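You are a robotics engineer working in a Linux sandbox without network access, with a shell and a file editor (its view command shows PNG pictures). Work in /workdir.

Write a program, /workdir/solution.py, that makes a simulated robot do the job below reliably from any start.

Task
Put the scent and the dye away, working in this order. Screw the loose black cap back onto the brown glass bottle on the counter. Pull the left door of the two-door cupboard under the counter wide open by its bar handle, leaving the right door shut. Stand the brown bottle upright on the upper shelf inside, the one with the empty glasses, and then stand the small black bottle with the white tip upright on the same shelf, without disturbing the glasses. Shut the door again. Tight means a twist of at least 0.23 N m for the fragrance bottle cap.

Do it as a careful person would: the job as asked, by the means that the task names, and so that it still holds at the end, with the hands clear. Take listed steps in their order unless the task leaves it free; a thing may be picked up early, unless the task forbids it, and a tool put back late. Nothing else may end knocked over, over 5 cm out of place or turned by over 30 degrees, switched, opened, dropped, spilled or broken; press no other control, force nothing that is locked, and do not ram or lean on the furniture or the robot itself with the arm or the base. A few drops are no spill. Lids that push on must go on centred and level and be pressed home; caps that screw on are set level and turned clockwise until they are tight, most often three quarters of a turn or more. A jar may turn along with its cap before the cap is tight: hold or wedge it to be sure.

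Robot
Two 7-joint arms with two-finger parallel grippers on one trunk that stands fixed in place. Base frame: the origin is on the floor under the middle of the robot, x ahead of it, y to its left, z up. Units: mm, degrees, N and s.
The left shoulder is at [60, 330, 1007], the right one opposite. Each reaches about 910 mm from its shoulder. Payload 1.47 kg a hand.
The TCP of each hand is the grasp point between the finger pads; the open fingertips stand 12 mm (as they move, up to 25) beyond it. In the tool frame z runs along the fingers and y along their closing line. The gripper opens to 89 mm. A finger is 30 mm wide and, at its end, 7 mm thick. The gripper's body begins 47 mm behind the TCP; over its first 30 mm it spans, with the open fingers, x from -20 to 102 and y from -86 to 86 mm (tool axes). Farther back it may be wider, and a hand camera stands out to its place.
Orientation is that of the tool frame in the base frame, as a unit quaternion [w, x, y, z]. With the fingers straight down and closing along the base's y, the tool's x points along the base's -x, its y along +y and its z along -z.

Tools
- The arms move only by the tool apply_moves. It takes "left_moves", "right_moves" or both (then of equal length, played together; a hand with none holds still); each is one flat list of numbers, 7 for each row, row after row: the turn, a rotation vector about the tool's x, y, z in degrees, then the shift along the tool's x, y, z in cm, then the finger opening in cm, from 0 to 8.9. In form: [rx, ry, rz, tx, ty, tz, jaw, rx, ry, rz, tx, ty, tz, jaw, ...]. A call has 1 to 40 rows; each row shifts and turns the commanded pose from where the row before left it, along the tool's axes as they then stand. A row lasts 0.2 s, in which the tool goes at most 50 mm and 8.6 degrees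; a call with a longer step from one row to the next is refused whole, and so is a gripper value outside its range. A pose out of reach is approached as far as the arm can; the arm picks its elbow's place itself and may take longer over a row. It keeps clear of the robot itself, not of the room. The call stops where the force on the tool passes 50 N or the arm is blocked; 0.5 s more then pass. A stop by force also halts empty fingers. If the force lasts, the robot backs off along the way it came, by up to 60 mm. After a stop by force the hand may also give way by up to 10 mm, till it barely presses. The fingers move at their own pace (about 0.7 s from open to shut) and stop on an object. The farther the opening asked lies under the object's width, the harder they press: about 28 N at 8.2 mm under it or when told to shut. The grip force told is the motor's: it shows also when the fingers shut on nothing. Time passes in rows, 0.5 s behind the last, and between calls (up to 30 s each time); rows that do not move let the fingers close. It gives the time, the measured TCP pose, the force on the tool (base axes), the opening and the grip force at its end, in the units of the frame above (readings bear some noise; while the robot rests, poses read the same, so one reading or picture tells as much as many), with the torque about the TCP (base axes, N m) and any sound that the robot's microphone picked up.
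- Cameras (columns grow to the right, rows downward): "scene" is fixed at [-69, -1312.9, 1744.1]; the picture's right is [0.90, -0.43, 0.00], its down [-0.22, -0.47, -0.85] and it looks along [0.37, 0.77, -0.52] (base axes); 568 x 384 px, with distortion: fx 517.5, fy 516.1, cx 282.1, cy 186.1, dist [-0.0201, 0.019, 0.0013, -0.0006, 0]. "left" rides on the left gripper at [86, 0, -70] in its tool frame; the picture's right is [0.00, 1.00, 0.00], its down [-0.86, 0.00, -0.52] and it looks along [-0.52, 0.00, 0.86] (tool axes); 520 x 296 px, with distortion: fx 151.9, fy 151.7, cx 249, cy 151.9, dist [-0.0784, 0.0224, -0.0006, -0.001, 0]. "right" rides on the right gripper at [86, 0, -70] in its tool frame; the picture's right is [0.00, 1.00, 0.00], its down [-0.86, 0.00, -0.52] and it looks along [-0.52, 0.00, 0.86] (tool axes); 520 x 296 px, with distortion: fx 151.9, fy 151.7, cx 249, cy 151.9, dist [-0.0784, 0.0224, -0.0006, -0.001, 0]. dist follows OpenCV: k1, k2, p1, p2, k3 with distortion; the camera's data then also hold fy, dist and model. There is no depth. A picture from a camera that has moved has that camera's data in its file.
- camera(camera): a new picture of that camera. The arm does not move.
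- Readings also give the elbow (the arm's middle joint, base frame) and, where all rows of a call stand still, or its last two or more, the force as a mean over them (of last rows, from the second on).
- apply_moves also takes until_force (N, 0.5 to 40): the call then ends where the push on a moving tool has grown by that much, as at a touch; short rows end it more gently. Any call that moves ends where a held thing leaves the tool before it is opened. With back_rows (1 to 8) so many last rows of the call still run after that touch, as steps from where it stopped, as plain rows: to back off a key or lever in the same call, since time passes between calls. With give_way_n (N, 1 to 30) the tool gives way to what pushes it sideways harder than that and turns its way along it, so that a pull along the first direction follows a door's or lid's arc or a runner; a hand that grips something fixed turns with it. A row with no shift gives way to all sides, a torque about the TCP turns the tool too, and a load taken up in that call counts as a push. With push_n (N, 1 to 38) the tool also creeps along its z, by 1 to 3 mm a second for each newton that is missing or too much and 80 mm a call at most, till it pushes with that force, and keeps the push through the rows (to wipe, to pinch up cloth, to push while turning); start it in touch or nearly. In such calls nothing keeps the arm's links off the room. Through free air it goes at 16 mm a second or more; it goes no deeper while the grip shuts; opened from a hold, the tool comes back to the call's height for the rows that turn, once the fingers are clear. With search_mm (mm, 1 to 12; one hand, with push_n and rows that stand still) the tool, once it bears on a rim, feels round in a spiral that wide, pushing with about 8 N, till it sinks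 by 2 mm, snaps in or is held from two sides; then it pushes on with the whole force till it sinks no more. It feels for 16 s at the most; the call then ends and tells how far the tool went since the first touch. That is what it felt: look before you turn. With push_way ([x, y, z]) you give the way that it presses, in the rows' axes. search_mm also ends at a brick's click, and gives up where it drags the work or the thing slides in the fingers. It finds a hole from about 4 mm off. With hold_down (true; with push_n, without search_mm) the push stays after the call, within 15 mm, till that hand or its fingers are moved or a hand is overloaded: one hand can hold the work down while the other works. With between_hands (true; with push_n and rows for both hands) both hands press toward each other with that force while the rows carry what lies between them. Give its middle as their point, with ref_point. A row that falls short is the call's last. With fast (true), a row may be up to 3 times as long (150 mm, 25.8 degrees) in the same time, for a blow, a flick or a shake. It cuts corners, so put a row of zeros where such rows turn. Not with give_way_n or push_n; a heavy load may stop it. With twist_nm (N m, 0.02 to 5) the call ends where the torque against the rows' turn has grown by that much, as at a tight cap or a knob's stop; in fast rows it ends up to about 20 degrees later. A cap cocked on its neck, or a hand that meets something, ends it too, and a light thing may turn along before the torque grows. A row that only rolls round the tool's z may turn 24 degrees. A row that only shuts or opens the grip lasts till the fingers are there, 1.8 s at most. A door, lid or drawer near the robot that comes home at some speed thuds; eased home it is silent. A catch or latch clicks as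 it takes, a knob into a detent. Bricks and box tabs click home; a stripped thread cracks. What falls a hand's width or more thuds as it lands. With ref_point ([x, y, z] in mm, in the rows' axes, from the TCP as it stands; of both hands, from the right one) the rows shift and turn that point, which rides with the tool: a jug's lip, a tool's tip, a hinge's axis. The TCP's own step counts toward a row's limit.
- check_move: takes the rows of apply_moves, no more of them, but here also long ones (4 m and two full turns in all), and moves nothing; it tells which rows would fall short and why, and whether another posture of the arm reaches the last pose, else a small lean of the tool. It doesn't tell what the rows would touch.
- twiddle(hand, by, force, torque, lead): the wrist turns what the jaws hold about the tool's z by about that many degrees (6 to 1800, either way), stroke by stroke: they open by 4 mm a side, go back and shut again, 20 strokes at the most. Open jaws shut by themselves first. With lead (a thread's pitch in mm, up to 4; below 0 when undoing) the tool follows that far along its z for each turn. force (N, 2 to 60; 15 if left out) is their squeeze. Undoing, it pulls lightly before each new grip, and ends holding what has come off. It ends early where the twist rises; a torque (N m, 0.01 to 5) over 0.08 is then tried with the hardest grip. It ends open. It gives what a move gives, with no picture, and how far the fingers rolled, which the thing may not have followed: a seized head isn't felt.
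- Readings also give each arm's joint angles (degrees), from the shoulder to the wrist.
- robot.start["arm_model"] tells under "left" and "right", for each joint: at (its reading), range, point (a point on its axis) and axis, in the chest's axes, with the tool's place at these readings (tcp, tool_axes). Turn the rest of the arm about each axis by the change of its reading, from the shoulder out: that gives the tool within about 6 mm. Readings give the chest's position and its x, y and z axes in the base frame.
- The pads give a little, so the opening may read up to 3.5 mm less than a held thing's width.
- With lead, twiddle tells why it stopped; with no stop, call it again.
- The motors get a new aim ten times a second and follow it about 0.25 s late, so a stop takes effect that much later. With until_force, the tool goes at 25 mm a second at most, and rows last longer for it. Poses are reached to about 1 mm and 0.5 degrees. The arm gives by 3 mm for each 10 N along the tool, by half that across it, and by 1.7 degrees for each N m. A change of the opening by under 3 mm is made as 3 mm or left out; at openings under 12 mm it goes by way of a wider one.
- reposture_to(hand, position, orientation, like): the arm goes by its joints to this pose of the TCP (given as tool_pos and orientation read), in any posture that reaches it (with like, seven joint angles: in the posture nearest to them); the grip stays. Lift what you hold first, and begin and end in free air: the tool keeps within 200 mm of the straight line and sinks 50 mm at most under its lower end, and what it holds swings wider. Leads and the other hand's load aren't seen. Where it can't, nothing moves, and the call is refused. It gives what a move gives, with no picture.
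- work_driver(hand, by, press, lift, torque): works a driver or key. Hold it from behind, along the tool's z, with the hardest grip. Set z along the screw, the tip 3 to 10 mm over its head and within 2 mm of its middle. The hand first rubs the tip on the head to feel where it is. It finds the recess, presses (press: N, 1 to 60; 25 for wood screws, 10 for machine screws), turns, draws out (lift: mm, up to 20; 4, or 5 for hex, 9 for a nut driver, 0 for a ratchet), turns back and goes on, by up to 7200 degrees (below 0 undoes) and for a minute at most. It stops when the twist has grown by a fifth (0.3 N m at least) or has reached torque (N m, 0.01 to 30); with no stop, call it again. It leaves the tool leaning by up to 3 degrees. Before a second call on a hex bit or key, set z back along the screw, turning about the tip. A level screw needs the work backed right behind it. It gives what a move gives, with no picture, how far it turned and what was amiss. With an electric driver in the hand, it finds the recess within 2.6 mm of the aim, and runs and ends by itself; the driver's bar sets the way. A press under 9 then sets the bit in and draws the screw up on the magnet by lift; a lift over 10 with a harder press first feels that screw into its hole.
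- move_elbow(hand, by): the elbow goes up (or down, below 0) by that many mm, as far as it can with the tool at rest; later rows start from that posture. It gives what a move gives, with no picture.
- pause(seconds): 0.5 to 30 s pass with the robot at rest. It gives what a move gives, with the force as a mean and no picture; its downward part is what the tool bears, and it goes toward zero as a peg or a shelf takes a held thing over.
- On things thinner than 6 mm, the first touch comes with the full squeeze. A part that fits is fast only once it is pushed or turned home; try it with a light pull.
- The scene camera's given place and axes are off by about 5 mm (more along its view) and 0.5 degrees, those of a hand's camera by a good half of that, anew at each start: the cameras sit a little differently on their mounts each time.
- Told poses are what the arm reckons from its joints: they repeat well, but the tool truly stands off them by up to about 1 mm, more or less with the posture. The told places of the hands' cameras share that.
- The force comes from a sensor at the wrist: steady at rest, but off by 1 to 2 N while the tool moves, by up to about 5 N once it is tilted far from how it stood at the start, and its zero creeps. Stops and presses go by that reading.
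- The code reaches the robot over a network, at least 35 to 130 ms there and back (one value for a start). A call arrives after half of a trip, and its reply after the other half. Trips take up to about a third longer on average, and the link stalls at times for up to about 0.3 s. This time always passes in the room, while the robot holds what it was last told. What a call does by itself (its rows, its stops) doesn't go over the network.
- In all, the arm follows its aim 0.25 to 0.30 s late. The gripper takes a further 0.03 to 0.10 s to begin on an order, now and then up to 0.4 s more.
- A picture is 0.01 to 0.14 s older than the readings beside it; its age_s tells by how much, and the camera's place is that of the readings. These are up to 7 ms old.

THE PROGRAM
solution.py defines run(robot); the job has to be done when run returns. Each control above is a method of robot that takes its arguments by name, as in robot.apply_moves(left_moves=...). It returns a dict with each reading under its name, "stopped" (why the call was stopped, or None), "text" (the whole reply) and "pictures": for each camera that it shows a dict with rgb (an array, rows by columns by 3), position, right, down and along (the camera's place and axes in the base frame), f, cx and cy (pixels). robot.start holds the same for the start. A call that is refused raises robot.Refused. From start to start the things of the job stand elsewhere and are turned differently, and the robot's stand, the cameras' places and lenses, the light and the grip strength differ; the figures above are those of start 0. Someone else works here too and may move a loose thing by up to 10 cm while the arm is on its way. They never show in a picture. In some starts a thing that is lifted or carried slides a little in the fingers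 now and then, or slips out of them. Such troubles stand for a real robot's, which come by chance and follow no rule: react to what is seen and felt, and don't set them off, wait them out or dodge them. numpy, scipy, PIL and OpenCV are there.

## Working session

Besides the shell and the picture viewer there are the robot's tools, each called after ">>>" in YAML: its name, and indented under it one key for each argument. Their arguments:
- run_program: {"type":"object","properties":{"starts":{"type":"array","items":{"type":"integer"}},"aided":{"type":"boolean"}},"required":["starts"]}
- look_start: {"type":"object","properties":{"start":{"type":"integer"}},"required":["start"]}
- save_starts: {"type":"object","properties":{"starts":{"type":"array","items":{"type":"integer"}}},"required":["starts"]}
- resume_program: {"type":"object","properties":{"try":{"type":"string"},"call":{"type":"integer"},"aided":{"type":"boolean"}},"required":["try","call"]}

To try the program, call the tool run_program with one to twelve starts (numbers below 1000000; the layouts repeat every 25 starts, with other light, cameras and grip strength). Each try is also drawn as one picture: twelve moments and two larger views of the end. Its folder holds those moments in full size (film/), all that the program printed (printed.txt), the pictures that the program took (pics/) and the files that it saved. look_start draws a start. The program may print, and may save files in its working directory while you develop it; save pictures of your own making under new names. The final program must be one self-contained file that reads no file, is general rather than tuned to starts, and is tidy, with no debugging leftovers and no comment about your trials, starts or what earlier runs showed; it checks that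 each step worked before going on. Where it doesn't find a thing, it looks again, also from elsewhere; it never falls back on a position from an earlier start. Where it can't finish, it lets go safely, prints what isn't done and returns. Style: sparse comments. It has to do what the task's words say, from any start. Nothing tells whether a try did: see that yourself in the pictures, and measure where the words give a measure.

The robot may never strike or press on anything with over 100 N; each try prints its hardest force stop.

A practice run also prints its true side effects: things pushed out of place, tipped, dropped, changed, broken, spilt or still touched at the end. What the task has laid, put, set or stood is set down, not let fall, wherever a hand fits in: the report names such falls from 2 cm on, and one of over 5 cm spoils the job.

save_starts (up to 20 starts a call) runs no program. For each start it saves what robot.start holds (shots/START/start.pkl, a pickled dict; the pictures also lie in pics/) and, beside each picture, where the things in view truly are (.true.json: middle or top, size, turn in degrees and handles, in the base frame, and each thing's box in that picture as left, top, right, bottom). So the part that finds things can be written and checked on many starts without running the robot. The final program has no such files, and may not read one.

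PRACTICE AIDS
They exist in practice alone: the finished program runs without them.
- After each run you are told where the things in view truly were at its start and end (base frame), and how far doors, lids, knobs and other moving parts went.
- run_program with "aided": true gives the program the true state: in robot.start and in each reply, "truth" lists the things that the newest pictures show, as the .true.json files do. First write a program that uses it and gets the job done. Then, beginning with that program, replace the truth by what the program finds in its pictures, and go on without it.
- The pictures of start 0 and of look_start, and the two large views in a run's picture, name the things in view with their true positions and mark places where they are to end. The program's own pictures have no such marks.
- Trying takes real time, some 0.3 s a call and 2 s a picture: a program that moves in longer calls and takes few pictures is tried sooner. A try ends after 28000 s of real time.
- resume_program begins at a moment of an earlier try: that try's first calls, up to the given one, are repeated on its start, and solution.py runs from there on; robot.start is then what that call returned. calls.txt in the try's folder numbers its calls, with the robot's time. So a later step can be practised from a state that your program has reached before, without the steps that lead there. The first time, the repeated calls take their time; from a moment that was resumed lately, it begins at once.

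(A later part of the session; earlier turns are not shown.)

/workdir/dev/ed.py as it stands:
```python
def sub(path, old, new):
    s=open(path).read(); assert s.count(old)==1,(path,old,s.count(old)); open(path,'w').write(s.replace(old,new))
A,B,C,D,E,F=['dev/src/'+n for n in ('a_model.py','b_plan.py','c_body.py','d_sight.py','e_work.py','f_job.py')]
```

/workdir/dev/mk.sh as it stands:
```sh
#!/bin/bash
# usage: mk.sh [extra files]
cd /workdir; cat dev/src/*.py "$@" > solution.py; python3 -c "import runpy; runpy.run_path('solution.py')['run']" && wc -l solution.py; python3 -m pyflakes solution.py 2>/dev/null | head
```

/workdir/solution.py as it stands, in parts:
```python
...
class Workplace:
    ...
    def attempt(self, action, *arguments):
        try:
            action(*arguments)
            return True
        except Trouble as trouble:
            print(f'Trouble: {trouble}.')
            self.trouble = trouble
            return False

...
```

```bash
cd /workdir; cat dev/src/a_model.py dev/src/b_plan.py
```

```text
"""Cap the scent bottle, open the cupboard, shelve scent and dye, shut the door (mm, degrees, N)."""
from collections import namedtuple

import cv2
import numpy as np
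from scipy import ndimage, optimize
from scipy.sparse.csgraph import dijkstra
from scipy.spatial.transform import Rotation

HANDS = ('left', 'right')
UP = np.array([0., 0., 1.])

# Furniture measures. Cupboard frame: origin under the left door's hinge, u inward, v to the left.
TOP, SHELF, DECK = 910., 520., 740.
TOP_U, TOP_V, TOP_THICK = (-40., 588.), (-790., 510.), 40.
DOOR_WIDTH, DOOR_THICK = 385., 19.
BAR_U, BAR_V, RIGHT_BAR_V, BAR_Z = -38., -349., -422., (660., 832.)
DECK_X, DECK_Y = (-130., 161.), (-455., 455.)

# Radius and height of the things and of their parts, and the balls (height, radius) that stand for them when held.
SIZE = {'bottle': (23.5, 104.), 'dye': (14., 95.), 'cap': (14., 18.)}
BULK = {'bottle': [(23.5, 70), (14, 104)], 'dye': [(14, 63), (10, 92)], 'cap': [(14, 18)]}
BALLS = {'bottle': [(28, 25), (55, 25), (88, 17)], 'dye': [(18, 15), (40, 15), (62, 15), (84, 12)], 'cap': [(12, 9)]}

# Arm hull as capsules: link, both ends from the shoulder with all joints at zero, radius.
HULL = [(0, (0, 0, -240), (0, 0, 0), 52), (0, (0, 50, 0), (0, 50, 0), 52),
        (1, (0, 80, 0), (0, 80, 125), 50), (1, (0, 40, 125), (0, 0, 125), 52), (1, (0, 0, 165), (0, 0, 200), 50),
        (2, (25, 20, 245), (52, 28, 293), 50), (2, (52, -15, 293), (52, -15, 293), 48),
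        (3, (52, -62, 293), (-25, -60, 395), 46), (3, (-25, 0, 380), (-25, 0, 480), 47),
        (4, (-25, 0, 520), (-25, -55, 600), 42), (4, (-25, -52, 635), (-25, -52, 635), 41),
        (5, (-25, 0, 635), (-25, 32, 635), 42), (5, (-63, 22, 637), (-101, 0, 635), 44),
        (5, (-101, 0, 668), (-101, 0, 700), 42), (6, (-101, 0, 735), (-101, 0, 735), 44)]
PALM = [(0, y, -118, 37) for y in (-20, 20)] + [(0, y, -88, 32) for y in (-24, 0, 24)] + \
       [(x, y, -59, 13) for x in (-10, 10) for y in (-36, -12, 12, 36)] + \
       [(-42, y, z, 16) for y in (-8, 8) for z in (-113, -90)] + [(92, 0, -78, 19), (68, 0, -98, 10), (50, 0, -111, 10)]
ARM_MARGIN, PALM_MARGIN, TIGHTEST_ELBOW = 10., 3., 166.


class Trouble(Exception):
    """A step did not work out."""


def rot_z(angle):
    a = np.radians(np.asarray(angle, float))
    c, s, o = np.cos(a), np.sin(a), np.zeros_like(a)
    return np.stack([c, -s, o, s, c, o, o, o, o + 1], -1).reshape(a.shape + (3, 3))


def aim(yaw, pitch, roll=0.):
    """Tool axes pointing along yaw, pitch below level; the camera is on top at roll 0."""
    c, s = np.cos(np.radians(pitch)), np.sin(np.radians(pitch))
    return rot_z(yaw) @ np.array([[s, 0, c], [0, -1, 0], [c, 0, -s]]) @ rot_z(roll)


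def bearing(v):
    return np.degrees(np.arctan2(v[1], v[0]))


def turn_between(R0, R1):
    """Rotation vectors (base axes, radians) that take R0 to R1."""
    E = R1 @ np.swapaxes(R0, -1, -2)
    v = np.stack([E[..., 2, 1] - E[..., 1, 2], E[..., 0, 2] - E[..., 2, 0], E[..., 1, 0] - E[..., 0, 1]], -1) / 2
    s = np.linalg.norm(v, axis=-1, keepdims=True)
    return v * np.arctan2(s, (np.trace(E, axis1=-2, axis2=-1)[..., None] - 1) / 2) / np.maximum(s, 1e-12)


def between(a, b, n):
    """n poses from just after pose a up to pose b."""
    w = Rotation.from_matrix(b[1] @ a[1].T).as_rotvec()
    return [(a[0] + (b[0] - a[0]) * f, Rotation.from_rotvec(w * f).as_matrix() @ a[1]) for f in np.arange(1, n + 1) / n]


def spaced(poses, step, turn):
    """Poses along the given ones, from after the first on, with steps no longer than given."""
    out = []
    for a, b in zip(poses, poses[1:]):
        out += between(a, b, int(span(a, b, step, turn)) + 1)
    return out


def span(a, b, step, turn):
    return max(np.linalg.norm(b[0] - a[0]) / step, np.degrees(Rotation.from_matrix(b[1] @ a[1].T).magnitude()) / turn)


def thinned(poses):
    """The poses after the first, without those that one row can skip."""
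    out = poses[:1]
    for pose, after in zip(poses[1:], poses[2:]):
        if span(out[-1], after, 45, 7) >= 1:
            out.append(pose)
    return out[1:] + poses[-1:]


def tip_reach(jaw):
    """How far the fingertips stand beyond the TCP."""
    return np.sqrt(55. ** 2 - ((jaw - 18) / 2) ** 2) - 30


def finger_balls(jaw):
    tip, half = tip_reach(jaw), jaw / 2
    side = [(x, half + dy, tip - dz, 7) for x in (-8, 8) for dy, dz in ((3, 7), (4, 19), (6, 31))]
    side += [(0, half + 13, tip - 46, 13), (0, half + 28, tip - 62, 13), (0, half / 2 + 36, -74, 12)]
    return np.array(side + [(x, -y, z, r) for x, y, z, r in side])


def block(centre, yaw, half, z, radius=0., handle=False):
    """An upright box with rounded sides. The fingers may touch a handle."""
    return centre[0], centre[1], np.cos(np.radians(yaw)), np.sin(np.radians(yaw)), *half, *z, radius, handle


def post(foot, radius, height, handle=False):
    return block(foot, 0, (0, 0), (foot[2], foot[2] + height), radius, handle)


def distance_to(X, blocks):
    x, y, z = np.ascontiguousarray(np.moveaxis(X, -1, 0), np.float32)
    best = np.full(x.shape, 1e8, np.float32)
    for cx, cy, c, s, hx, hy, z0, z1, radius, _ in np.array(blocks, np.float32):
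        dx, dy = x - cx, y - cy
        a, b = np.maximum(np.abs(dx * c + dy * s) - hx, 0), np.maximum(np.abs(dy * c - dx * s) - hy, 0)
        flat = np.maximum(np.sqrt(a * a + b * b) - radius, 0)
        best = np.minimum(best, flat ** 2 + np.maximum(np.maximum(z0 - z, z - z1), 0) ** 2)
    return np.sqrt(best)


class Cupboard:
    """The counter with its cupboard, placed by the left door's hinge and its inward direction."""

    def __init__(self, x, y, yaw):
        self.hinge, self.yaw = np.array([x, y, 0.]), yaw

    def at(self, u, v, z, door=0.):
        return self.hinge + np.stack(np.broadcast_arrays(u, v, z), -1) @ rot_z(self.yaw - door).T

    def local(self, p):
        return (p - self.hinge) @ rot_z(self.yaw)

    def bears(self, p, margin):
        u, v, _ = self.local(p)
        return TOP_U[0] + margin < u < TOP_U[1] - margin and TOP_V[0] + margin < v < TOP_V[1] - margin

    def box(self, u, v, z, door=0., handle=False):
        return block(self.at(np.mean(u), np.mean(v), 0, door), self.yaw - door,
                     (np.ptp(u) / 2, np.ptp(v) / 2), z, 0., handle)

    def door_blocks(self, door, touch=()):
        return [self.box((0, DOOR_THICK), (-DOOR_WIDTH, 0), (150, 868), door, 'door' in touch),
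                self.box((BAR_U - 6, 0), (BAR_V - 6, BAR_V + 6), BAR_Z, door, 'bar' in touch)]

    def blocks(self):
        """All that stands fixed: furniture, glasses, walls and the robot's platform."""
        return [self.box(TOP_U, TOP_V, (TOP - TOP_THICK - 2, TOP)),
                self.box((DOOR_THICK, 590), (-20, 515), (0, 870)), self.box((-44, 20), (50, 515), (0, 830)),
                self.box((0, 590), (-785, -DOOR_WIDTH), (0, 870)),
                self.box((BAR_U - 6, 0), (RIGHT_BAR_V - 6, RIGHT_BAR_V + 6), BAR_Z),
                self.box((30, 590), (-400, 0), (0, SHELF)), self.box((20, 590), (-400, 0), (848, 870)),
                self.box((215, 590), (-400, 0), (SHELF, SHELF + 100)),
                self.box((590, 900), (-2000, 900), (0, 2500)), self.box((-2000, 900), (515, 900), (0, 2500)),
                self.box((330, 590), TOP_V, (1230, 1650)), self.box((-2000, 900), (-2000, -1100), (0, 1050)),
                block((np.mean(DECK_X), 0), 0, (np.ptp(DECK_X) / 2, DECK_Y[1]), (665, DECK + 5), 8),
                post((0, 0, 0), 110, 700), post((-100, 0, DECK), 45, 1000)]

    def widest(self, gap):
        """How far the door opens before it comes within gap of the robot's platform."""
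        for door in np.arange(0, 94.1, .25):
            edge = self.at(np.array([0, DOOR_THICK, BAR_U - 6]), np.array([-DOOR_WIDTH, -DOOR_WIDTH, BAR_V]), 0, door)
            if ((edge[:, 0] < DECK_X[1] + gap) & (np.abs(edge[:, 1]) < DECK_Y[1] + gap)).any():
                break
        return door


class Arm:
    """Batch kinematics (joints in radians) and hull of one arm."""

    def __init__(self, model, chest):
        P, A = np.array(model['point'], float), np.array(model['axis'], float)
        A /= np.linalg.norm(A, axis=1)[:, None]
        tcp, T = np.array(model['tcp'], float), np.array(model['tool_axes'], float).T
        for i in range(7):
            R = Rotation.from_rotvec(-np.radians(model['at'][i]) * A[i]).as_matrix()
            P[i + 1:], A[i + 1:] = (P[i + 1:] - P[i]) @ R.T + P[i], A[i + 1:] @ R.T
            tcp, T = R @ (tcp - P[i]) + P[i], R @ T
        self.points, self.axes = np.vstack([P, tcp]) + chest, A
        self.tool = Rotation.from_matrix(T).as_matrix()
        self.skew = np.array([np.cross(np.eye(3), a) for a in A])
        self.low, self.high = np.radians(np.array(model['range']).T)
        self.high[3] = np.radians(TIGHTEST_ELBOW)
        self.shoulder = self.points[0]
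        self.hull = [[] for _ in range(7)]
        for link, a, b, r in HULL:
            for x in np.linspace(a, b, int(np.ceil(np.linalg.norm(np.subtract(a, b)) / r)) + 1):
                self.hull[link].append([*(x + self.shoulder - self.points[link]), r + ARM_MARGIN])

    def frames(self, q):
        q = np.atleast_2d(q)
        o, R = np.empty((len(q), 8, 3)), np.empty((len(q), 8, 3, 3))
        M, x = np.eye(3), self.shoulder
        for i, K in enumerate(self.skew):
            a = q[:, i, None, None]
            M = M @ (np.eye(3) + np.sin(a) * K + (1 - np.cos(a)) * (K @ K))
            o[:, i], R[:, i] = x, M
            x = x + M @ (self.points[i + 1] - self.points[i])
        o[:, 7], R[:, 7] = x, M @ self.tool
        return o, R

    def poses(self, q):
        o, R = self.frames(q)
        return o[:, 7], R[:, 7]

    def jacobian(self, q):
        o, R = self.frames(q)
        w = np.einsum('nijk,ik->nij', R[:, :7], self.axes)
        return o[:, 7], R[:, 7], np.concatenate([np.cross(w, o[:, 7:] - o[:, :7]) / 300, w], 2)

    def solve(self, q, p, R, rounds, damping=1e-4):
        """Least joint motion to the poses, as the arm itself moves; gives joints and the miss in mm."""
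        q = np.atleast_2d(q)
        for i in range(rounds + 1):
            x, M, J = self.jacobian(q)
            miss = np.concatenate([(p - x) / 300, turn_between(M, R)], 1)
            if i == rounds or np.abs(miss).max() < 2e-4:
                return q, np.linalg.norm(miss, axis=1) * 300
            d = (J @ np.linalg.solve(np.swapaxes(J, 1, 2) @ J + damping * np.eye(6), miss[..., None]))[..., 0]
            q = np.clip(q + d / np.maximum(1, np.abs(d).max(1, keepdims=True) / .6), self.low, self.high)

    def agility(self, q):
        J = self.jacobian(q)[2]
        return np.sqrt(np.abs(np.linalg.eigvalsh(np.swapaxes(J, 1, 2) @ J)[:, 0]))

    def slack(self, q):
        return np.degrees(np.minimum(q - self.low, self.high - q).min(-1))


class Space:
    """One arm with its jaw opening and load among blocks and the other arm's balls."""

    def __init__(self, arm, jaw, blocks, other=None, load=None):
        self.arm, self.other, self.load = arm, other, load
        self.fixed, self.handles = [b for b in blocks if not b[-1]], [b for b in blocks if b[-1]]
        fingers = finger_balls(jaw)
        self.hand = np.vstack([np.array(PALM) + (0, 0, 0, PALM_MARGIN), fingers] + ([load.balls()] if load else []))
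        self.parts = [np.array(h) for h in arm.hull] + [self.hand]
        self.link = np.concatenate([[i] * len(part) for i, part in enumerate(self.parts)])
        self.radius = np.concatenate([part[:, 3] for part in self.parts])
        self.first_palm = len(self.link) - len(self.hand)
        self.first_finger = self.first_palm + len(PALM)

    def centres(self, q):
        o, R = self.arm.frames(q)
        return np.concatenate([o[:, i, None] + part[:, :3] @ np.swapaxes(R[:, i], 1, 2)
                               for i, part in enumerate(self.parts)], 1)

    def balls(self, q):
        return np.c_[self.centres(q)[0], self.radius]

    def outer_gaps(self, X, first):
        """Gaps of the balls from number first on, with centres X, to all that is not this arm."""
        d = distance_to(X, self.fixed)
        if self.handles:
            n = self.first_finger - first
            d[:, :n] = np.minimum(d[:, :n], distance_to(X[:, :n], self.handles))
        if self.other is not None:
            B = self.other.astype(np.float32)
            flat = X.reshape(-1, 3).astype(np.float32)
            near = ((flat > (B[:, :3] - B[:, 3:]).min(0) - 130) & (flat < (B[:, :3] + B[:, 3:]).max(0) + 130)).all(1)
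            x = flat[near]
            square = (x * x).sum(1)[:, None] - 2 * x @ B[:, :3].T + (B[:, :3] ** 2).sum(1)
            apart = np.full(len(flat), 1e3, np.float32)
            apart[near] = (np.sqrt(np.abs(square)) - B[:, 3]).min(1)
            d = np.minimum(d, apart.reshape(d.shape))
        return d - self.radius[first:]

    def hand_gap(self, p, R):
        return self.outer_gaps(p[:, None] + self.hand[:, :3] @ np.swapaxes(R, 1, 2), self.first_palm).min(1)

    def gaps(self, q):
        """Smallest gap of links, palm and fingers with load, for each posture."""
        X = self.centres(q)
        first = np.argmax(self.link == 1)
        d = self.outer_gaps(X[:, first:], first)
        out = np.minimum.reduceat(d, [0, self.first_palm - first, self.first_finger - first], 1)
        X = X.astype(np.float32)
        pairs = [(self.link == link, link - 3, ARM_MARGIN) for link in range(4, 8)]
        for a, below, spare in pairs + [(self.link >= 5, 0, -2 * ARM_MARGIN)]:
            b = self.link <= below
            A, B = X[:, a], X[:, b]
            square = (A * A).sum(2)[:, :, None] - 2 * A @ np.swapaxes(B, 1, 2) + (B * B).sum(2)[:, None]
            own = (np.sqrt(np.abs(square)) - self.radius[a, None] - self.radius[b]).min((1, 2))
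            out[:, 0] = np.minimum(out[:, 0], own + spare)
        return out


class Load:
    """A held thing: its foot and up direction in the tool's axes, now and as gripped, and the camera's error on it."""

    def __init__(self, name, foot, up):
        self.name, self.foot, self.up = name, foot, up
        self.gripped, self.seen_off = (foot, up), None

    def balls(self):
        return np.array([[*(self.foot + self.up * z), r] for z, r in BALLS[self.name]])

    def lean(self, R):
        return np.degrees(np.arccos(np.clip((R @ self.up)[..., 2], -1, 1)))

    def levelled(self, R, share=1.):
        """The tool's axes R, turned to hold the thing upright."""
        axis = np.cross(R @ self.up, UP)
        axis *= (share * np.radians(self.lean(R)) / np.maximum(np.linalg.norm(axis, axis=-1), 1e-9))[..., None]
        return Rotation.from_rotvec(axis).as_matrix() @ R

    def slid(self, slips):
        """Feet and up directions after slips: the top goes down, toward the hand and across, and tilts with that."""
        down, back, across, tilt = slips.T[..., None]
        foot, up = self.gripped
        toward, angle = np.cross((0, 1, 0), up), np.radians(back + tilt)
        ups = np.cos(angle) * up + np.sin(angle) * toward
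        return foot + (80 - down) * up + back * toward + across * (0, 1, 0) - 80 * ups, ups


RNG = np.random.default_rng(1)
SEED_RANGE = np.radians([[-110, -60, -110, 30, -170, -80, -160], [110, 90, 110, 160, 170, 140, 160]])
JOINT_WEIGHT = np.array([1.5, 1.5, 1.2, 1.2, .8, .8, .5])
HOVER, CARRY, ARCHES = TOP + 165, 24., (0, TOP + 220, TOP + 450)


def hardship(arm, q, gaps):
    """Penalty terms per posture for nearness to things, to joint limits and to singularities."""
    return np.exp(-np.c_[gaps / (25, 15, 12), arm.slack(q) / 12, arm.agility(q) / .05]) * (1.5, 1, 1, 1, 2)


def drive(spaces, P, R, q):
    """Take each posture along its tool path; gives the numbers, joints and hardship of those that stay clear."""
    arm = spaces[0].arm
    rows, Q, worst = np.arange(len(q)), q[:, None], np.zeros((len(q), 5))
    for t, space in enumerate(spaces):
        q, miss = arm.solve(Q[:, -1], P[rows, t], R[rows, t], 5)
        gaps = space.gaps(q)
        ok = (miss < 1) & (arm.slack(q) > 3) & (np.abs(q - Q[:, -1]).max(1) < .7) & (gaps.min(1) > 0)
        worst = np.maximum(worst, hardship(arm, q, gaps))
        rows, Q, worst = rows[ok], np.concatenate([Q, q[:, None]], 1)[ok], worst[ok]
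        if not len(rows):
            break
    return rows, Q[:, 1:], worst.sum(1)


def stacked(paths):
    return np.array([[p for p, _ in path] for path in paths]), np.array([[R for _, R in path] for path in paths])


def leads(p0, R0, p1, R1, height):
    """Tool paths from the poses p0, R0 to p1, R1 that arch toward the height and are steep at the lower end."""
    f, p0, p1 = np.linspace(0, 1, 19)[1:, None], p0[:, None], p1[:, None]
    share = f + f * (1 - f) * np.clip((p0 - p1)[..., 2:] / 300, -1, 1) * (height > 0)
    share = share * share * (3 - 2 * share)
    arch = 3 * f * (1 - f) * ((1 - f) * np.maximum(height - p0[..., 2:], 0) + f * np.maximum(height - p1[..., 2:], 0))
    turns = Rotation.from_matrix(R1 @ np.swapaxes(R0, 1, 2)).as_rotvec()[:, None] * share
    return (p0 + (p1 - p0) * np.where(UP, f * f * (3 - 2 * f), share) + arch * UP,
            Rotation.from_rotvec(turns.reshape(-1, 3)).as_matrix().reshape(len(p1), -1, 3, 3) @ R0[:, None])


def onward_cost(spaces, paths, q, travel):
    """For each posture, the hardship of lifting off, going to its path and along it, if no other posture is needed."""
    (p0, R0), (P, R) = travel.arm.poses(q), stacked(paths)
    X, M = leads(p0 + CARRY * UP, R0, P[:, 0], R[:, 0], ARCHES[1])
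    rows, _, costs = drive([travel] * X.shape[1] + spaces, np.hstack([X, P]), np.hstack([M, R]), q)
    cost = np.full(len(q), np.inf)
    cost[rows] = costs
    return cost


def options(spaces, paths, extra, near, travel, tries=2400, keep=240):
    """Rank ways to run one of the tool paths (lists of poses, one space for each pose) from the posture near.

    Gives (cost, path number, joints along it, tool poses that lead there or None), cheapest first."""
    arm = spaces[0].arm
    P, R = stacked(paths)
    extra = np.broadcast_to(extra, len(paths))
    alive = np.flatnonzero(np.linalg.norm(P - 247 * R[..., 2] - arm.shoulder, axis=2).max(1) < 725)
    for t, space in enumerate(spaces):
        if len(alive):
            alive = alive[space.hand_gap(P[alive, t], R[alive, t]) > 0]
    if not len(alive):
        return []
    found = []

    def effort(q):
        return .15 * np.linalg.norm((q - near) * JOINT_WEIGHT, axis=-1)

    def add(q, which, surcharge, lead):
        rows, Q, cost = drive(spaces, P[which], R[which], q)
        found.extend((c + effort(way[0]) + extra[which[i]] + surcharge[i], which[i], way, lead(i))
                     for c, i, way in zip(cost, rows, Q))

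    which = np.resize(RNG.permutation(alive), min(tries, 60 * len(alive)))
    q, miss = arm.solve(RNG.uniform(*SEED_RANGE, (len(which), 7)), P[which, 0], R[which, 0], 18, 1e-3)
    ok = (miss < 3) & (arm.slack(q) > 3)
    q, which = q[ok], which[ok]
    if len(q):
        gaps = spaces[0].gaps(q)
        guess = hardship(arm, q, gaps).sum(1) + effort(q) + extra[which] + RNG.uniform(0, .7, len(q))
        order = [i for i in np.argsort(guess) if gaps[i].min() > 0]
        for first in range(0, len(order), keep):
            part = order[first:first + keep]
            add(q[part], which[part], np.full(len(part), 3. if travel.load else 1.), lambda i: None)
            if len(found) > keep // 3:
                break

    promise = extra + 20 + RNG.uniform(0, .5, len(paths))
    for cost, i, _, _ in found:
        promise[i] = min(promise[i], cost)
    which = alive[np.argsort(promise[alive])[:keep // 2]]
    for number, height in enumerate(ARCHES):
        X, M = leads(*arm.poses(near), P[which, 0], R[which, 0], height)
        rows, Q, cost = drive([travel] * X.shape[1], X, M, np.tile(near, (len(which), 1)))
        if len(rows):
            surcharge = .3 * cost + number * (.7 if travel.load else .1)
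            add(Q[:, -1], which[rows], surcharge, lambda i: list(zip(X[rows[i]], M[rows[i]])))
            which = np.delete(which, rows[cost < 1.5])
        if not len(which):
            break
    return sorted(found, key=lambda option: option[0])


def rehearse(space, q, poses):
    """The joints with which the arm runs along the poses from the posture q, or None if it would not stay clear."""
    arm, path = space.arm, [q]
    for p, R in spaced([[part[0] for part in arm.poses(q)]] + list(poses), 20, 6):
        q, miss = arm.solve(path[-1], p, R, 4)
        if miss[0] > 2:
            return None
        path.append(q[0])
    gaps = space.gaps(np.array(path))
    return path if (gaps > np.minimum(gaps[0] - 2, 0)).all() else None


def line(q0, q1, step=.05):
    return np.linspace(q0, q1, int(np.linalg.norm((q1 - q0) * JOINT_WEIGHT) / step) + 2)


def route(space, q0, q1, lean=28.):
    """A clear joint path from q0 to q1 that keeps a load upright, or None (two random trees, then short cuts)."""
    arm, load = space.arm, space.load
    ends = np.array([q0, q1])
    end_gaps = space.gaps(ends)
    if load:
        lean = max(lean, load.lean(arm.poses(ends)[1]).max() + 3)

    def apart(a, b):
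        return np.linalg.norm((a[:, None] - b) * JOINT_WEIGHT, axis=2)

    def clear(q):
        need = np.minimum(wanted, (np.minimum(end_gaps, wanted) - 2 + 40 * apart(q, ends)[..., None]).min(1))
        ok = (space.gaps(q) > need).all(1) & (arm.slack(q) > min(2, arm.slack(ends).min() - .5))
        return ok & (load.lean(arm.poses(q)[1]) < lean) if load else ok

    def levelled(q):
        p, R = arm.poses(q)
        return arm.solve(q, p, load.levelled(R), 4, 1e-2)[0]

    def grown(tree, goals):
        nearest = apart(goals, tree[0]).argmin(1)
        way = goals - tree[0][nearest]
        way *= .06 / np.maximum(np.linalg.norm(way * JOINT_WEIGHT, axis=1, keepdims=True), .36)
        steps = tree[0][nearest, None] + way[:, None] * np.arange(1, 7)[:, None]
        free = np.cumprod(clear(steps.reshape(-1, 7)).reshape(-1, 6), 1).sum(1)
        return np.vstack([tree[0], steps[free > 1, free[free > 1] - 1]]), np.r_[tree[1], nearest[free > 1]]

    def branch(tree, i):
        return [tree[0][i]] + (branch(tree, tree[1][i]) if i else [])

    def shortened(path):
        for _ in range(60):
            i, j = np.sort(RNG.choice(len(path), 2, replace=False))
            cut = line(path[i], path[j])
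            if len(cut) < j - i and clear(cut).all():
                path = np.vstack([path[:i], cut, path[j + 1:]])
        return path

    for wanted, rounds in ((22, 14), (10, 30)):
        trees, tried = [(ends[:1], [0]), (ends[1:], [0])], set()
        for _ in range(rounds):
            distance = apart(trees[0][0], trees[1][0])
            pairs = [(i, distance[i].argmin()) for i in np.argsort(distance.min(1))]
            for i, j in [pair for pair in pairs if pair not in tried][:3]:
                tried.add((i, j))
                if clear(line(trees[0][0][i], trees[1][0][j])).all():
                    stops = branch(trees[0], i)[::-1] + branch(trees[1], j)
                    return shortened(np.vstack([q0] + [line(a, b)[1:] for a, b in zip(stops, stops[1:])]))
            nodes = np.vstack([tree[0] for tree in trees])
            goals = nodes[RNG.integers(len(nodes), size=30)]
            goals += RNG.normal(0, .5, (30, 7)) * RNG.uniform(.2, 1.3, (30, 1))
            trees = [grown(tree, levelled(goals) if load else goals) for tree in trees]
    return None
```

```bash
cd /workdir; python3 - <<'E'
exec(open('dev/ed.py').read())
sub(E, "        except Trouble as trouble:\n            print(f'Trouble: {trouble}.')", "        except (Trouble, ValueError, LookupError, cv2.error) as trouble:\n            print(f'Trouble: {trouble}.')")
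E
dev/mk.sh; grep -n "except" solution.py
```

```text
2093 solution.py
509:        except self.robot.Refused as refusal:
586:                except Trouble:
1217:        except (Trouble, ValueError, LookupError, cv2.error) as trouble:
```

>>> run_program:
  starts: [200,201,202,203,204,205,206,207,208,209,210,211]

```text
start 200: the program ran to its end; ended at 336 s after 142 calls; force stops 0; side effects: none; picture: runs/046_start200/film.png
truly, at the start (base frame, mm): lemon fragrance bottle middle [742.0, -156.0, 960.0], turned 164.0 degrees; left wax counter cupboard door middle [582.0, -64.0, 510.0], turned to 0.0 degrees (shut 0.0, open 94.0); dye bottle middle [605.0, -20.0, 954.0], turned -90.0 degrees; dropper cap middle [605.0, -20.0, 989.0], turned -90.0 degrees
truly, at the end (base frame, mm): left wax counter cupboard door middle [582.0, -64.0, 510.0], turned to -0.0 degrees (shut 0.0, open 94.0); dye bottle middle [650.0, -66.0, 564.0], turned -96.0 degrees; dropper cap middle [650.0, -66.0, 599.0], turned -96.0 degrees; fragrance bottle cap middle [680.0, 15.0, 615.0], turned -127.0 degrees
truly, parts that move: left wax counter cupboard door turns from 0 (shut) to 94 (open) degrees: 0 at the start, 0 to 88.4 on the way, -0 at the end; right wax counter cupboard door turns from 0 (shut) to 94 (open) degrees: 0 at the start, 0 to 0 on the way, 0 at the end; second wax counter drawer slides from 0 (shut) to 475 (open) mm: 0 at the start, 0 to 0 on the way, 0 at the end; third wax counter drawer slides from 0 (shut) to 475 (open) mm: 0 at the start, 0 to 0 on the way, 0 at the end; top wax counter drawer slides from 0 (shut) to 475 (open) mm: 0 at the start, 0 to 0 on the way, 0 at the end
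Done.

start 201: the program ran to its end; ended at 346 s after 143 calls; force stops 0; side effects: none; picture: runs/046_start201/film.png
truly, at the start (base frame, mm): lemon fragrance bottle middle [783.0, -77.0, 960.0], turned -123.0 degrees; left wax counter cupboard door middle [632.0, -13.0, 510.0], turned to 0.0 degrees (shut 0.0, open 94.0); dye bottle middle [710.0, 63.0, 954.0], turned -90.0 degrees; dropper cap middle [710.0, 63.0, 989.0], turned -90.0 degrees
truly, at the end (base frame, mm): lemon fragrance bottle middle [699.0, -137.0, 569.0], turned -101.0 degrees; left wax counter cupboard door middle [632.0, -13.0, 510.0], turned to -0.0 degrees (shut 0.0, open 94.0); dye bottle middle [700.0, 24.0, 564.0], turned -72.0 degrees; fragrance bottle cap middle [699.0, -137.0, 615.0], turned -89.0 degrees; dropper cap middle [700.0, 24.0, 599.0], turned -72.0 degrees
truly, parts that move: left wax counter cupboard door turns from 0 (shut) to 94 (open) degrees: 0 at the start, 0 to 87.7 on the way, -0 at the end; right wax counter cupboard door turns from 0 (shut) to 94 (open) degrees: 0 at the start, 0 to 0 on the way, 0 at the end; top wax counter drawer slides from 0 (shut) to 475 (open) mm: 0 at the start, 0 to 0 on the way, 0 at the end; second wax counter drawer slides from 0 (shut) to 475 (open) mm: 0 at the start, 0 to 0 on the way, 0 at the end; third wax counter drawer slides from 0 (shut) to 475 (open) mm: 0 at the start, 0 to 0 on the way, 0 at the end
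Done.

start 202: the program ran to its end; ended at 345 s after 145 calls; force stops 0; side effects: none; picture: runs/046_start202/film.png
truly, at the start (base frame, mm): lemon fragrance bottle middle [565.0, 49.0, 960.0], turned 38.0 degrees; left wax counter cupboard door middle [582.0, 37.0, 510.0], turned to 0.0 degrees (shut 0.0, open 94.0); dye bottle middle [717.0, 80.0, 954.0], turned -90.0 degrees; fragrance bottle cap middle [660.0, -170.0, 919.0], turned -90.0 degrees
truly, at the end (base frame, mm): lemon fragrance bottle middle [649.0, -84.0, 569.0], turned 82.0 degrees; left wax counter cupboard door middle [582.0, 37.0, 510.0], turned to -0.0 degrees (shut 0.0, open 94.0); dye bottle middle [650.0, 37.0, 564.0], turned -72.0 degrees; fragrance bottle cap middle [649.0, -84.0, 615.0], turned -28.0 degrees; dropper cap middle [650.0, 37.0, 599.0], turned -72.0 degrees
truly, parts that move: left wax counter cupboard door turns from 0 (shut) to 94 (open) degrees: 0 at the start, 0 to 87.8 on the way, -0 at the end; right wax counter cupboard door turns from 0 (shut) to 94 (open) degrees: 0 at the start, 0 to 0 on the way, 0 at the end; top wax counter drawer slides from 0 (shut) to 475 (open) mm: 0 at the start, 0 to 0 on the way, 0 at the end
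Done.

start 203: the program ran to its end; ended at 327 s after 141 calls; force stops 0; side effects: none; picture: runs/046_start203/film.png
truly, at the start (base frame, mm): lemon fragrance bottle middle [799.0, -125.0, 960.0], turned -23.0 degrees; left wax counter cupboard door middle [632.0, 87.0, 510.0], turned to 0.0 degrees (shut 0.0, open 94.0); dye bottle middle [758.0, 130.0, 954.0], turned -90.0 degrees
truly, at the end (base frame, mm): left wax counter cupboard door middle [632.0, 87.0, 510.0], turned to -0.0 degrees (shut 0.0, open 94.0); dye bottle middle [702.0, 86.0, 564.0], turned -93.0 degrees; dropper cap middle [702.0, 86.0, 599.0], turned -93.0 degrees
truly, parts that move: left wax counter cupboard door turns from 0 (shut) to 94 (open) degrees: 0 at the start, 0 to 87.8 on the way, -0 at the end; right wax counter cupboard door turns from 0 (shut) to 94 (open) degrees: 0 at the start, 0 to 0 on the way, 0 at the end; top wax counter drawer slides from 0 (shut) to 475 (open) mm: 0 at the start, 0 to 0 on the way, 0 at the end
Done.

start 204: the program ran to its end; ended at 330 s after 137 calls; force stops 0; side effects: none; picture: runs/046_start204/film.png
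truly, at the start (base frame, mm): lemon fragrance bottle middle [621.0, -80.0, 960.0], turned 100.0 degrees; left wax counter cupboard door middle [582.0, 37.0, 510.0], turned to 0.0 degrees (shut 0.0, open 94.0); dye bottle middle [716.0, 80.0, 954.0], turned -90.0 degrees; dropper cap middle [716.0, 80.0, 989.0], turned -90.0 degrees
truly, at the end (base frame, mm): lemon fragrance bottle middle [647.0, -85.0, 569.0], turned 67.0 degrees; left wax counter cupboard door middle [582.0, 37.0, 510.0], turned to -0.0 degrees (shut 0.0, open 94.0); dye bottle middle [645.0, 74.0, 564.0], turned -81.0 degrees; fragrance bottle cap middle [647.0, -85.0, 615.0], turned -104.0 degrees; dropper cap middle [645.0, 74.0, 599.0], turned -81.0 degrees
truly, parts that move: left wax counter cupboard door turns from 0 (shut) to 94 (open) degrees: 0 at the start, 0 to 87.6 on the way, -0 at the end; right wax counter cupboard door turns from 0 (shut) to 94 (open) degrees: 0 at the start, 0 to 0 on the way, 0 at the end; top wax counter drawer slides from 0 (shut) to 475 (open) mm: 0 at the start, 0 to 0 on the way, 0 at the end; third wax counter drawer slides from 0 (shut) to 475 (open) mm: 0 at the start, 0 to 0 on the way, 0 at the end; second wax counter drawer slides from 0 (shut) to 475 (open) mm: 0 at the start, 0 to 0 on the way, 0 at the end
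Done.

start 205: the program ran to its end; ended at 418 s after 170 calls; force stops 0; side effects: none; picture: runs/046_start205/film.png
truly, at the start (base frame, mm): lemon fragrance bottle middle [794.0, 555.0, 960.0], turned 130.0 degrees; left wax counter cupboard door middle [598.0, 437.0, 510.0], turned to 0.0 degrees (shut 0.0, open 94.0); dye bottle middle [710.0, 611.0, 954.0], turned -45.0 degrees
truly, at the end (base frame, mm): lemon fragrance bottle middle [585.0, 545.0, 569.0], turned 40.0 degrees; left wax counter cupboard door middle [598.0, 437.0, 510.0], turned to -0.0 degrees (shut 0.0, open 94.0); dye bottle middle [671.0, 459.0, 564.0], turned -69.0 degrees; fragrance bottle cap middle [585.0, 545.0, 615.0], turned -69.0 degrees; dropper cap middle [671.0, 459.0, 599.0], turned -69.0 degrees
truly, parts that move: left wax counter cupboard door turns from 0 (shut) to 94 (open) degrees: 0 at the start, 0 to 82.2 on the way, -0 at the end; top wax counter drawer slides from 0 (shut) to 475 (open) mm: 0 at the start, 0 to 0 on the way, 0 at the end; right wax counter cupboard door turns from 0 (shut) to 94 (open) degrees: 0 at the start, 0 to 0 on the way, 0 at the end; second wax counter drawer slides from 0 (shut) to 475 (open) mm: 0 at the start, 0 to 0 on the way, 0 at the end; third wax counter drawer slides from 0 (shut) to 475 (open) mm: 0 at the start, 0 to 0 on the way, 0 at the end
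Done.

start 206: the program ran to its end; ended at 361 s after 152 calls; force stops 0; side effects: none; picture: runs/046_start206/film.png
truly, at the start (base frame, mm): lemon fragrance bottle middle [645.0, -240.0, 960.0], turned -165.0 degrees; left wax counter cupboard door middle [632.0, -14.0, 510.0], turned to 0.0 degrees (shut 0.0, open 94.0); dye bottle middle [710.0, -163.0, 954.0], turned -90.0 degrees
truly, at the end (base frame, mm): lemon fragrance bottle middle [699.0, 24.0, 569.0], turned -145.0 degrees; left wax counter cupboard door middle [632.0, -14.0, 510.0], turned to -0.0 degrees (shut 0.0, open 94.0); fragrance bottle cap middle [699.0, 24.0, 615.0], turned -70.0 degrees
truly, parts that move: left wax counter cupboard door turns from 0 (shut) to 94 (open) degrees: 0 at the start, 0 to 88.4 on the way, -0 at the end; right wax counter cupboard door turns from 0 (shut) to 94 (open) degrees: 0 at the start, 0 to 0 on the way, 0 at the end; second wax counter drawer slides from 0 (shut) to 475 (open) mm: 0 at the start, 0 to 0 on the way, 0 at the end; third wax counter drawer slides from 0 (shut) to 475 (open) mm: 0 at the start, 0 to 0 on the way, 0 at the end
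Done.

start 207: the program ran to its end; ended at 385 s after 162 calls; force stops 0; side effects: none; picture: runs/046_start207/film.png
truly, at the start (base frame, mm): lemon fragrance bottle middle [801.0, 54.0, 960.0], turned 74.0 degrees; left wax counter cupboard door middle [532.0, -14.0, 510.0], turned to 0.0 degrees (shut 0.0, open 94.0); dye bottle middle [610.0, 131.0, 954.0], turned -90.0 degrees; dropper cap middle [610.0, 131.0, 989.0], turned -90.0 degrees; fragrance bottle cap middle [610.0, -220.0, 919.0], turned -90.0 degrees
truly, at the end (base frame, mm): left wax counter cupboard door middle [532.0, -14.0, 510.0], turned to -0.0 degrees (shut 0.0, open 94.0); dye bottle middle [596.0, 25.0, 564.0], turned -135.0 degrees; dropper cap middle [596.0, 25.0, 599.0], turned -135.0 degrees
truly, parts that move: left wax counter cupboard door turns from 0 (shut) to 94 (open) degrees: 0 at the start, 0 to 65.7 on the way, -0 at the end; top wax counter drawer slides from 0 (shut) to 475 (open) mm: 0 at the start, 0 to 0 on the way, 0 at the end; right wax counter cupboard door turns from 0 (shut) to 94 (open) degrees: 0 at the start, 0 to 0 on the way, 0 at the end; second wax counter drawer slides from 0 (shut) to 475 (open) mm: 0 at the start, 0 to 0 on the way, 0 at the end; third wax counter drawer slides from 0 (shut) to 475 (open) mm: 0 at the start, 0 to 0 on the way, 0 at the end
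Done.

start 208: the program ran to its end; ended at 356 s after 145 calls; force stops 0; side effects: none; picture: runs/046_start208/film.png
truly, at the start (base frame, mm): lemon fragrance bottle middle [835.0, 66.0, 960.0], turned 96.0 degrees; left wax counter cupboard door middle [632.0, -64.0, 510.0], turned to 0.0 degrees (shut 0.0, open 94.0); dye bottle middle [747.0, -20.0, 954.0], turned -90.0 degrees; dropper cap middle [747.0, -20.0, 989.0], turned -90.0 degrees
truly, at the end (base frame, mm): lemon fragrance bottle middle [724.0, 15.0, 569.0], turned 114.0 degrees; left wax counter cupboard door middle [632.0, -64.0, 510.0], turned to -0.0 degrees (shut 0.0, open 94.0); dye bottle middle [697.0, -66.0, 564.0], turned -54.0 degrees; dropper cap middle [697.0, -66.0, 599.0], turned -54.0 degrees; fragrance bottle cap middle [724.0, 15.0, 615.0], turned -33.0 degrees
truly, parts that move: left wax counter cupboard door turns from 0 (shut) to 94 (open) degrees: 0 at the start, 0 to 87 on the way, -0 at the end; top wax counter drawer slides from 0 (shut) to 475 (open) mm: 0 at the start, 0 to 0 on the way, 0 at the end; second wax counter drawer slides from 0 (shut) to 475 (open) mm: 0 at the start, 0 to 0 on the way, 0 at the end; right wax counter cupboard door turns from 0 (shut) to 94 (open) degrees: 0 at the start, 0 to 0 on the way, 0 at the end; third wax counter drawer slides from 0 (shut) to 475 (open) mm: 0 at the start, 0 to 0 on the way, 0 at the end
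Done.

start 209: the program ran to its end; ended at 388 s after 159 calls; force stops 0; side effects: none; picture: runs/046_start209/film.png
truly, at the start (base frame, mm): lemon fragrance bottle middle [722.0, -126.0, 960.0], turned 33.0 degrees; left wax counter cupboard door middle [582.0, 36.0, 510.0], turned to 0.0 degrees (shut 0.0, open 94.0); dye bottle middle [611.0, 80.0, 954.0], turned -90.0 degrees; dropper cap middle [611.0, 80.0, 989.0], turned -90.0 degrees; fragrance bottle cap middle [660.0, -170.0, 919.0], turned -90.0 degrees
truly, at the end (base frame, mm): left wax counter cupboard door middle [582.0, 36.0, 510.0], turned to -0.0 degrees (shut 0.0, open 94.0); dye bottle middle [644.0, 111.0, 564.0], turned -40.0 degrees; dropper cap middle [644.0, 111.0, 599.0], turned -40.0 degrees
truly, parts that move: left wax counter cupboard door turns from 0 (shut) to 94 (open) degrees: 0 at the start, 0 to 88.4 on the way, -0 at the end; right wax counter cupboard door turns from 0 (shut) to 94 (open) degrees: 0 at the start, 0 to 0 on the way, 0 at the end; second wax counter drawer slides from 0 (shut) to 475 (open) mm: 0 at the start, 0 to 0 on the way, 0 at the end; third wax counter drawer slides from 0 (shut) to 475 (open) mm: 0 at the start, 0 to 0 on the way, 0 at the end
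Trouble: the dye slid in the fingers.
Done.

start 210: the program ran to its end; ended at 309 s after 131 calls; force stops 0; side effects: none; picture: runs/046_start210/film.png
truly, at the start (base frame, mm): lemon fragrance bottle middle [868.0, -14.0, 960.0], turned -36.0 degrees; left wax counter cupboard door middle [532.0, 87.0, 510.0], turned to 0.0 degrees (shut 0.0, open 94.0); dye bottle middle [610.0, 83.0, 954.0], turned -90.0 degrees; dropper cap middle [610.0, 83.0, 989.0], turned -90.0 degrees; fragrance bottle cap middle [610.0, -120.0, 919.0], turned -90.0 degrees
truly, at the end (base frame, mm): lemon fragrance bottle middle [600.0, -35.0, 569.0], turned 53.0 degrees; left wax counter cupboard door middle [532.0, 87.0, 510.0], turned to -0.0 degrees (shut 0.0, open 94.0); dye bottle middle [599.0, 167.0, 564.0], turned -56.0 degrees; fragrance bottle cap middle [600.0, -35.0, 615.0], turned -33.0 degrees; dropper cap middle [599.0, 167.0, 599.0], turned -56.0 degrees
truly, parts that move: left wax counter cupboard door turns from 0 (shut) to 94 (open) degrees: 0 at the start, 0 to 71 on the way, -0 at the end; right wax counter cupboard door turns from 0 (shut) to 94 (open) degrees: 0 at the start, 0 to 0 on the way, 0 at the end; second wax counter drawer slides from 0 (shut) to 475 (open) mm: 0 at the start, 0 to 0 on the way, 0 at the end; third wax counter drawer slides from 0 (shut) to 475 (open) mm: 0 at the start, 0 to 0 on the way, 0 at the end; top wax counter drawer slides from 0 (shut) to 475 (open) mm: 0 at the start, 0 to 0 on the way, 0 at the end
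Done.

start 211: the program ran to its end; ended at 361 s after 146 calls; force stops 0; side effects: none; picture: runs/046_start211/film.png
truly, at the start (base frame, mm): lemon fragrance bottle middle [791.0, -137.0, 960.0], turned 166.0 degrees; left wax counter cupboard door middle [582.0, -63.0, 510.0], turned to 0.0 degrees (shut 0.0, open 94.0); dye bottle middle [660.0, 166.0, 954.0], turned -90.0 degrees; fragrance bottle cap middle [660.0, -270.0, 919.0], turned -90.0 degrees
truly, at the end (base frame, mm): lemon fragrance bottle middle [649.0, 14.0, 569.0], turned 160.0 degrees; left wax counter cupboard door middle [582.0, -63.0, 510.0], turned to -0.0 degrees (shut 0.0, open 94.0); dye bottle middle [649.0, -106.0, 564.0], turned -83.0 degrees; dropper cap middle [649.0, -106.0, 599.0], turned -83.0 degrees; fragrance bottle cap middle [649.0, 14.0, 615.0], turned -88.0 degrees; decoration mould middle [893.0, -188.0, 921.0], turned -78.0 degrees
truly, parts that move: left wax counter cupboard door turns from 0 (shut) to 94 (open) degrees: 0 at the start, 0 to 87.7 on the way, -0 at the end; right wax counter cupboard door turns from 0 (shut) to 94 (open) degrees: 0 at the start, 0 to 0 on the way, 0 at the end; second wax counter drawer slides from 0 (shut) to 475 (open) mm: 0 at the start, 0 to 0 on the way, 0 at the end; third wax counter drawer slides from 0 (shut) to 475 (open) mm: 0 at the start, 0 to 0 on the way, 0 at the end; top wax counter drawer slides from 0 (shut) to 475 (open) mm: 0 at the start, 0 to 0 on the way, 0 at the end
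Done.
```

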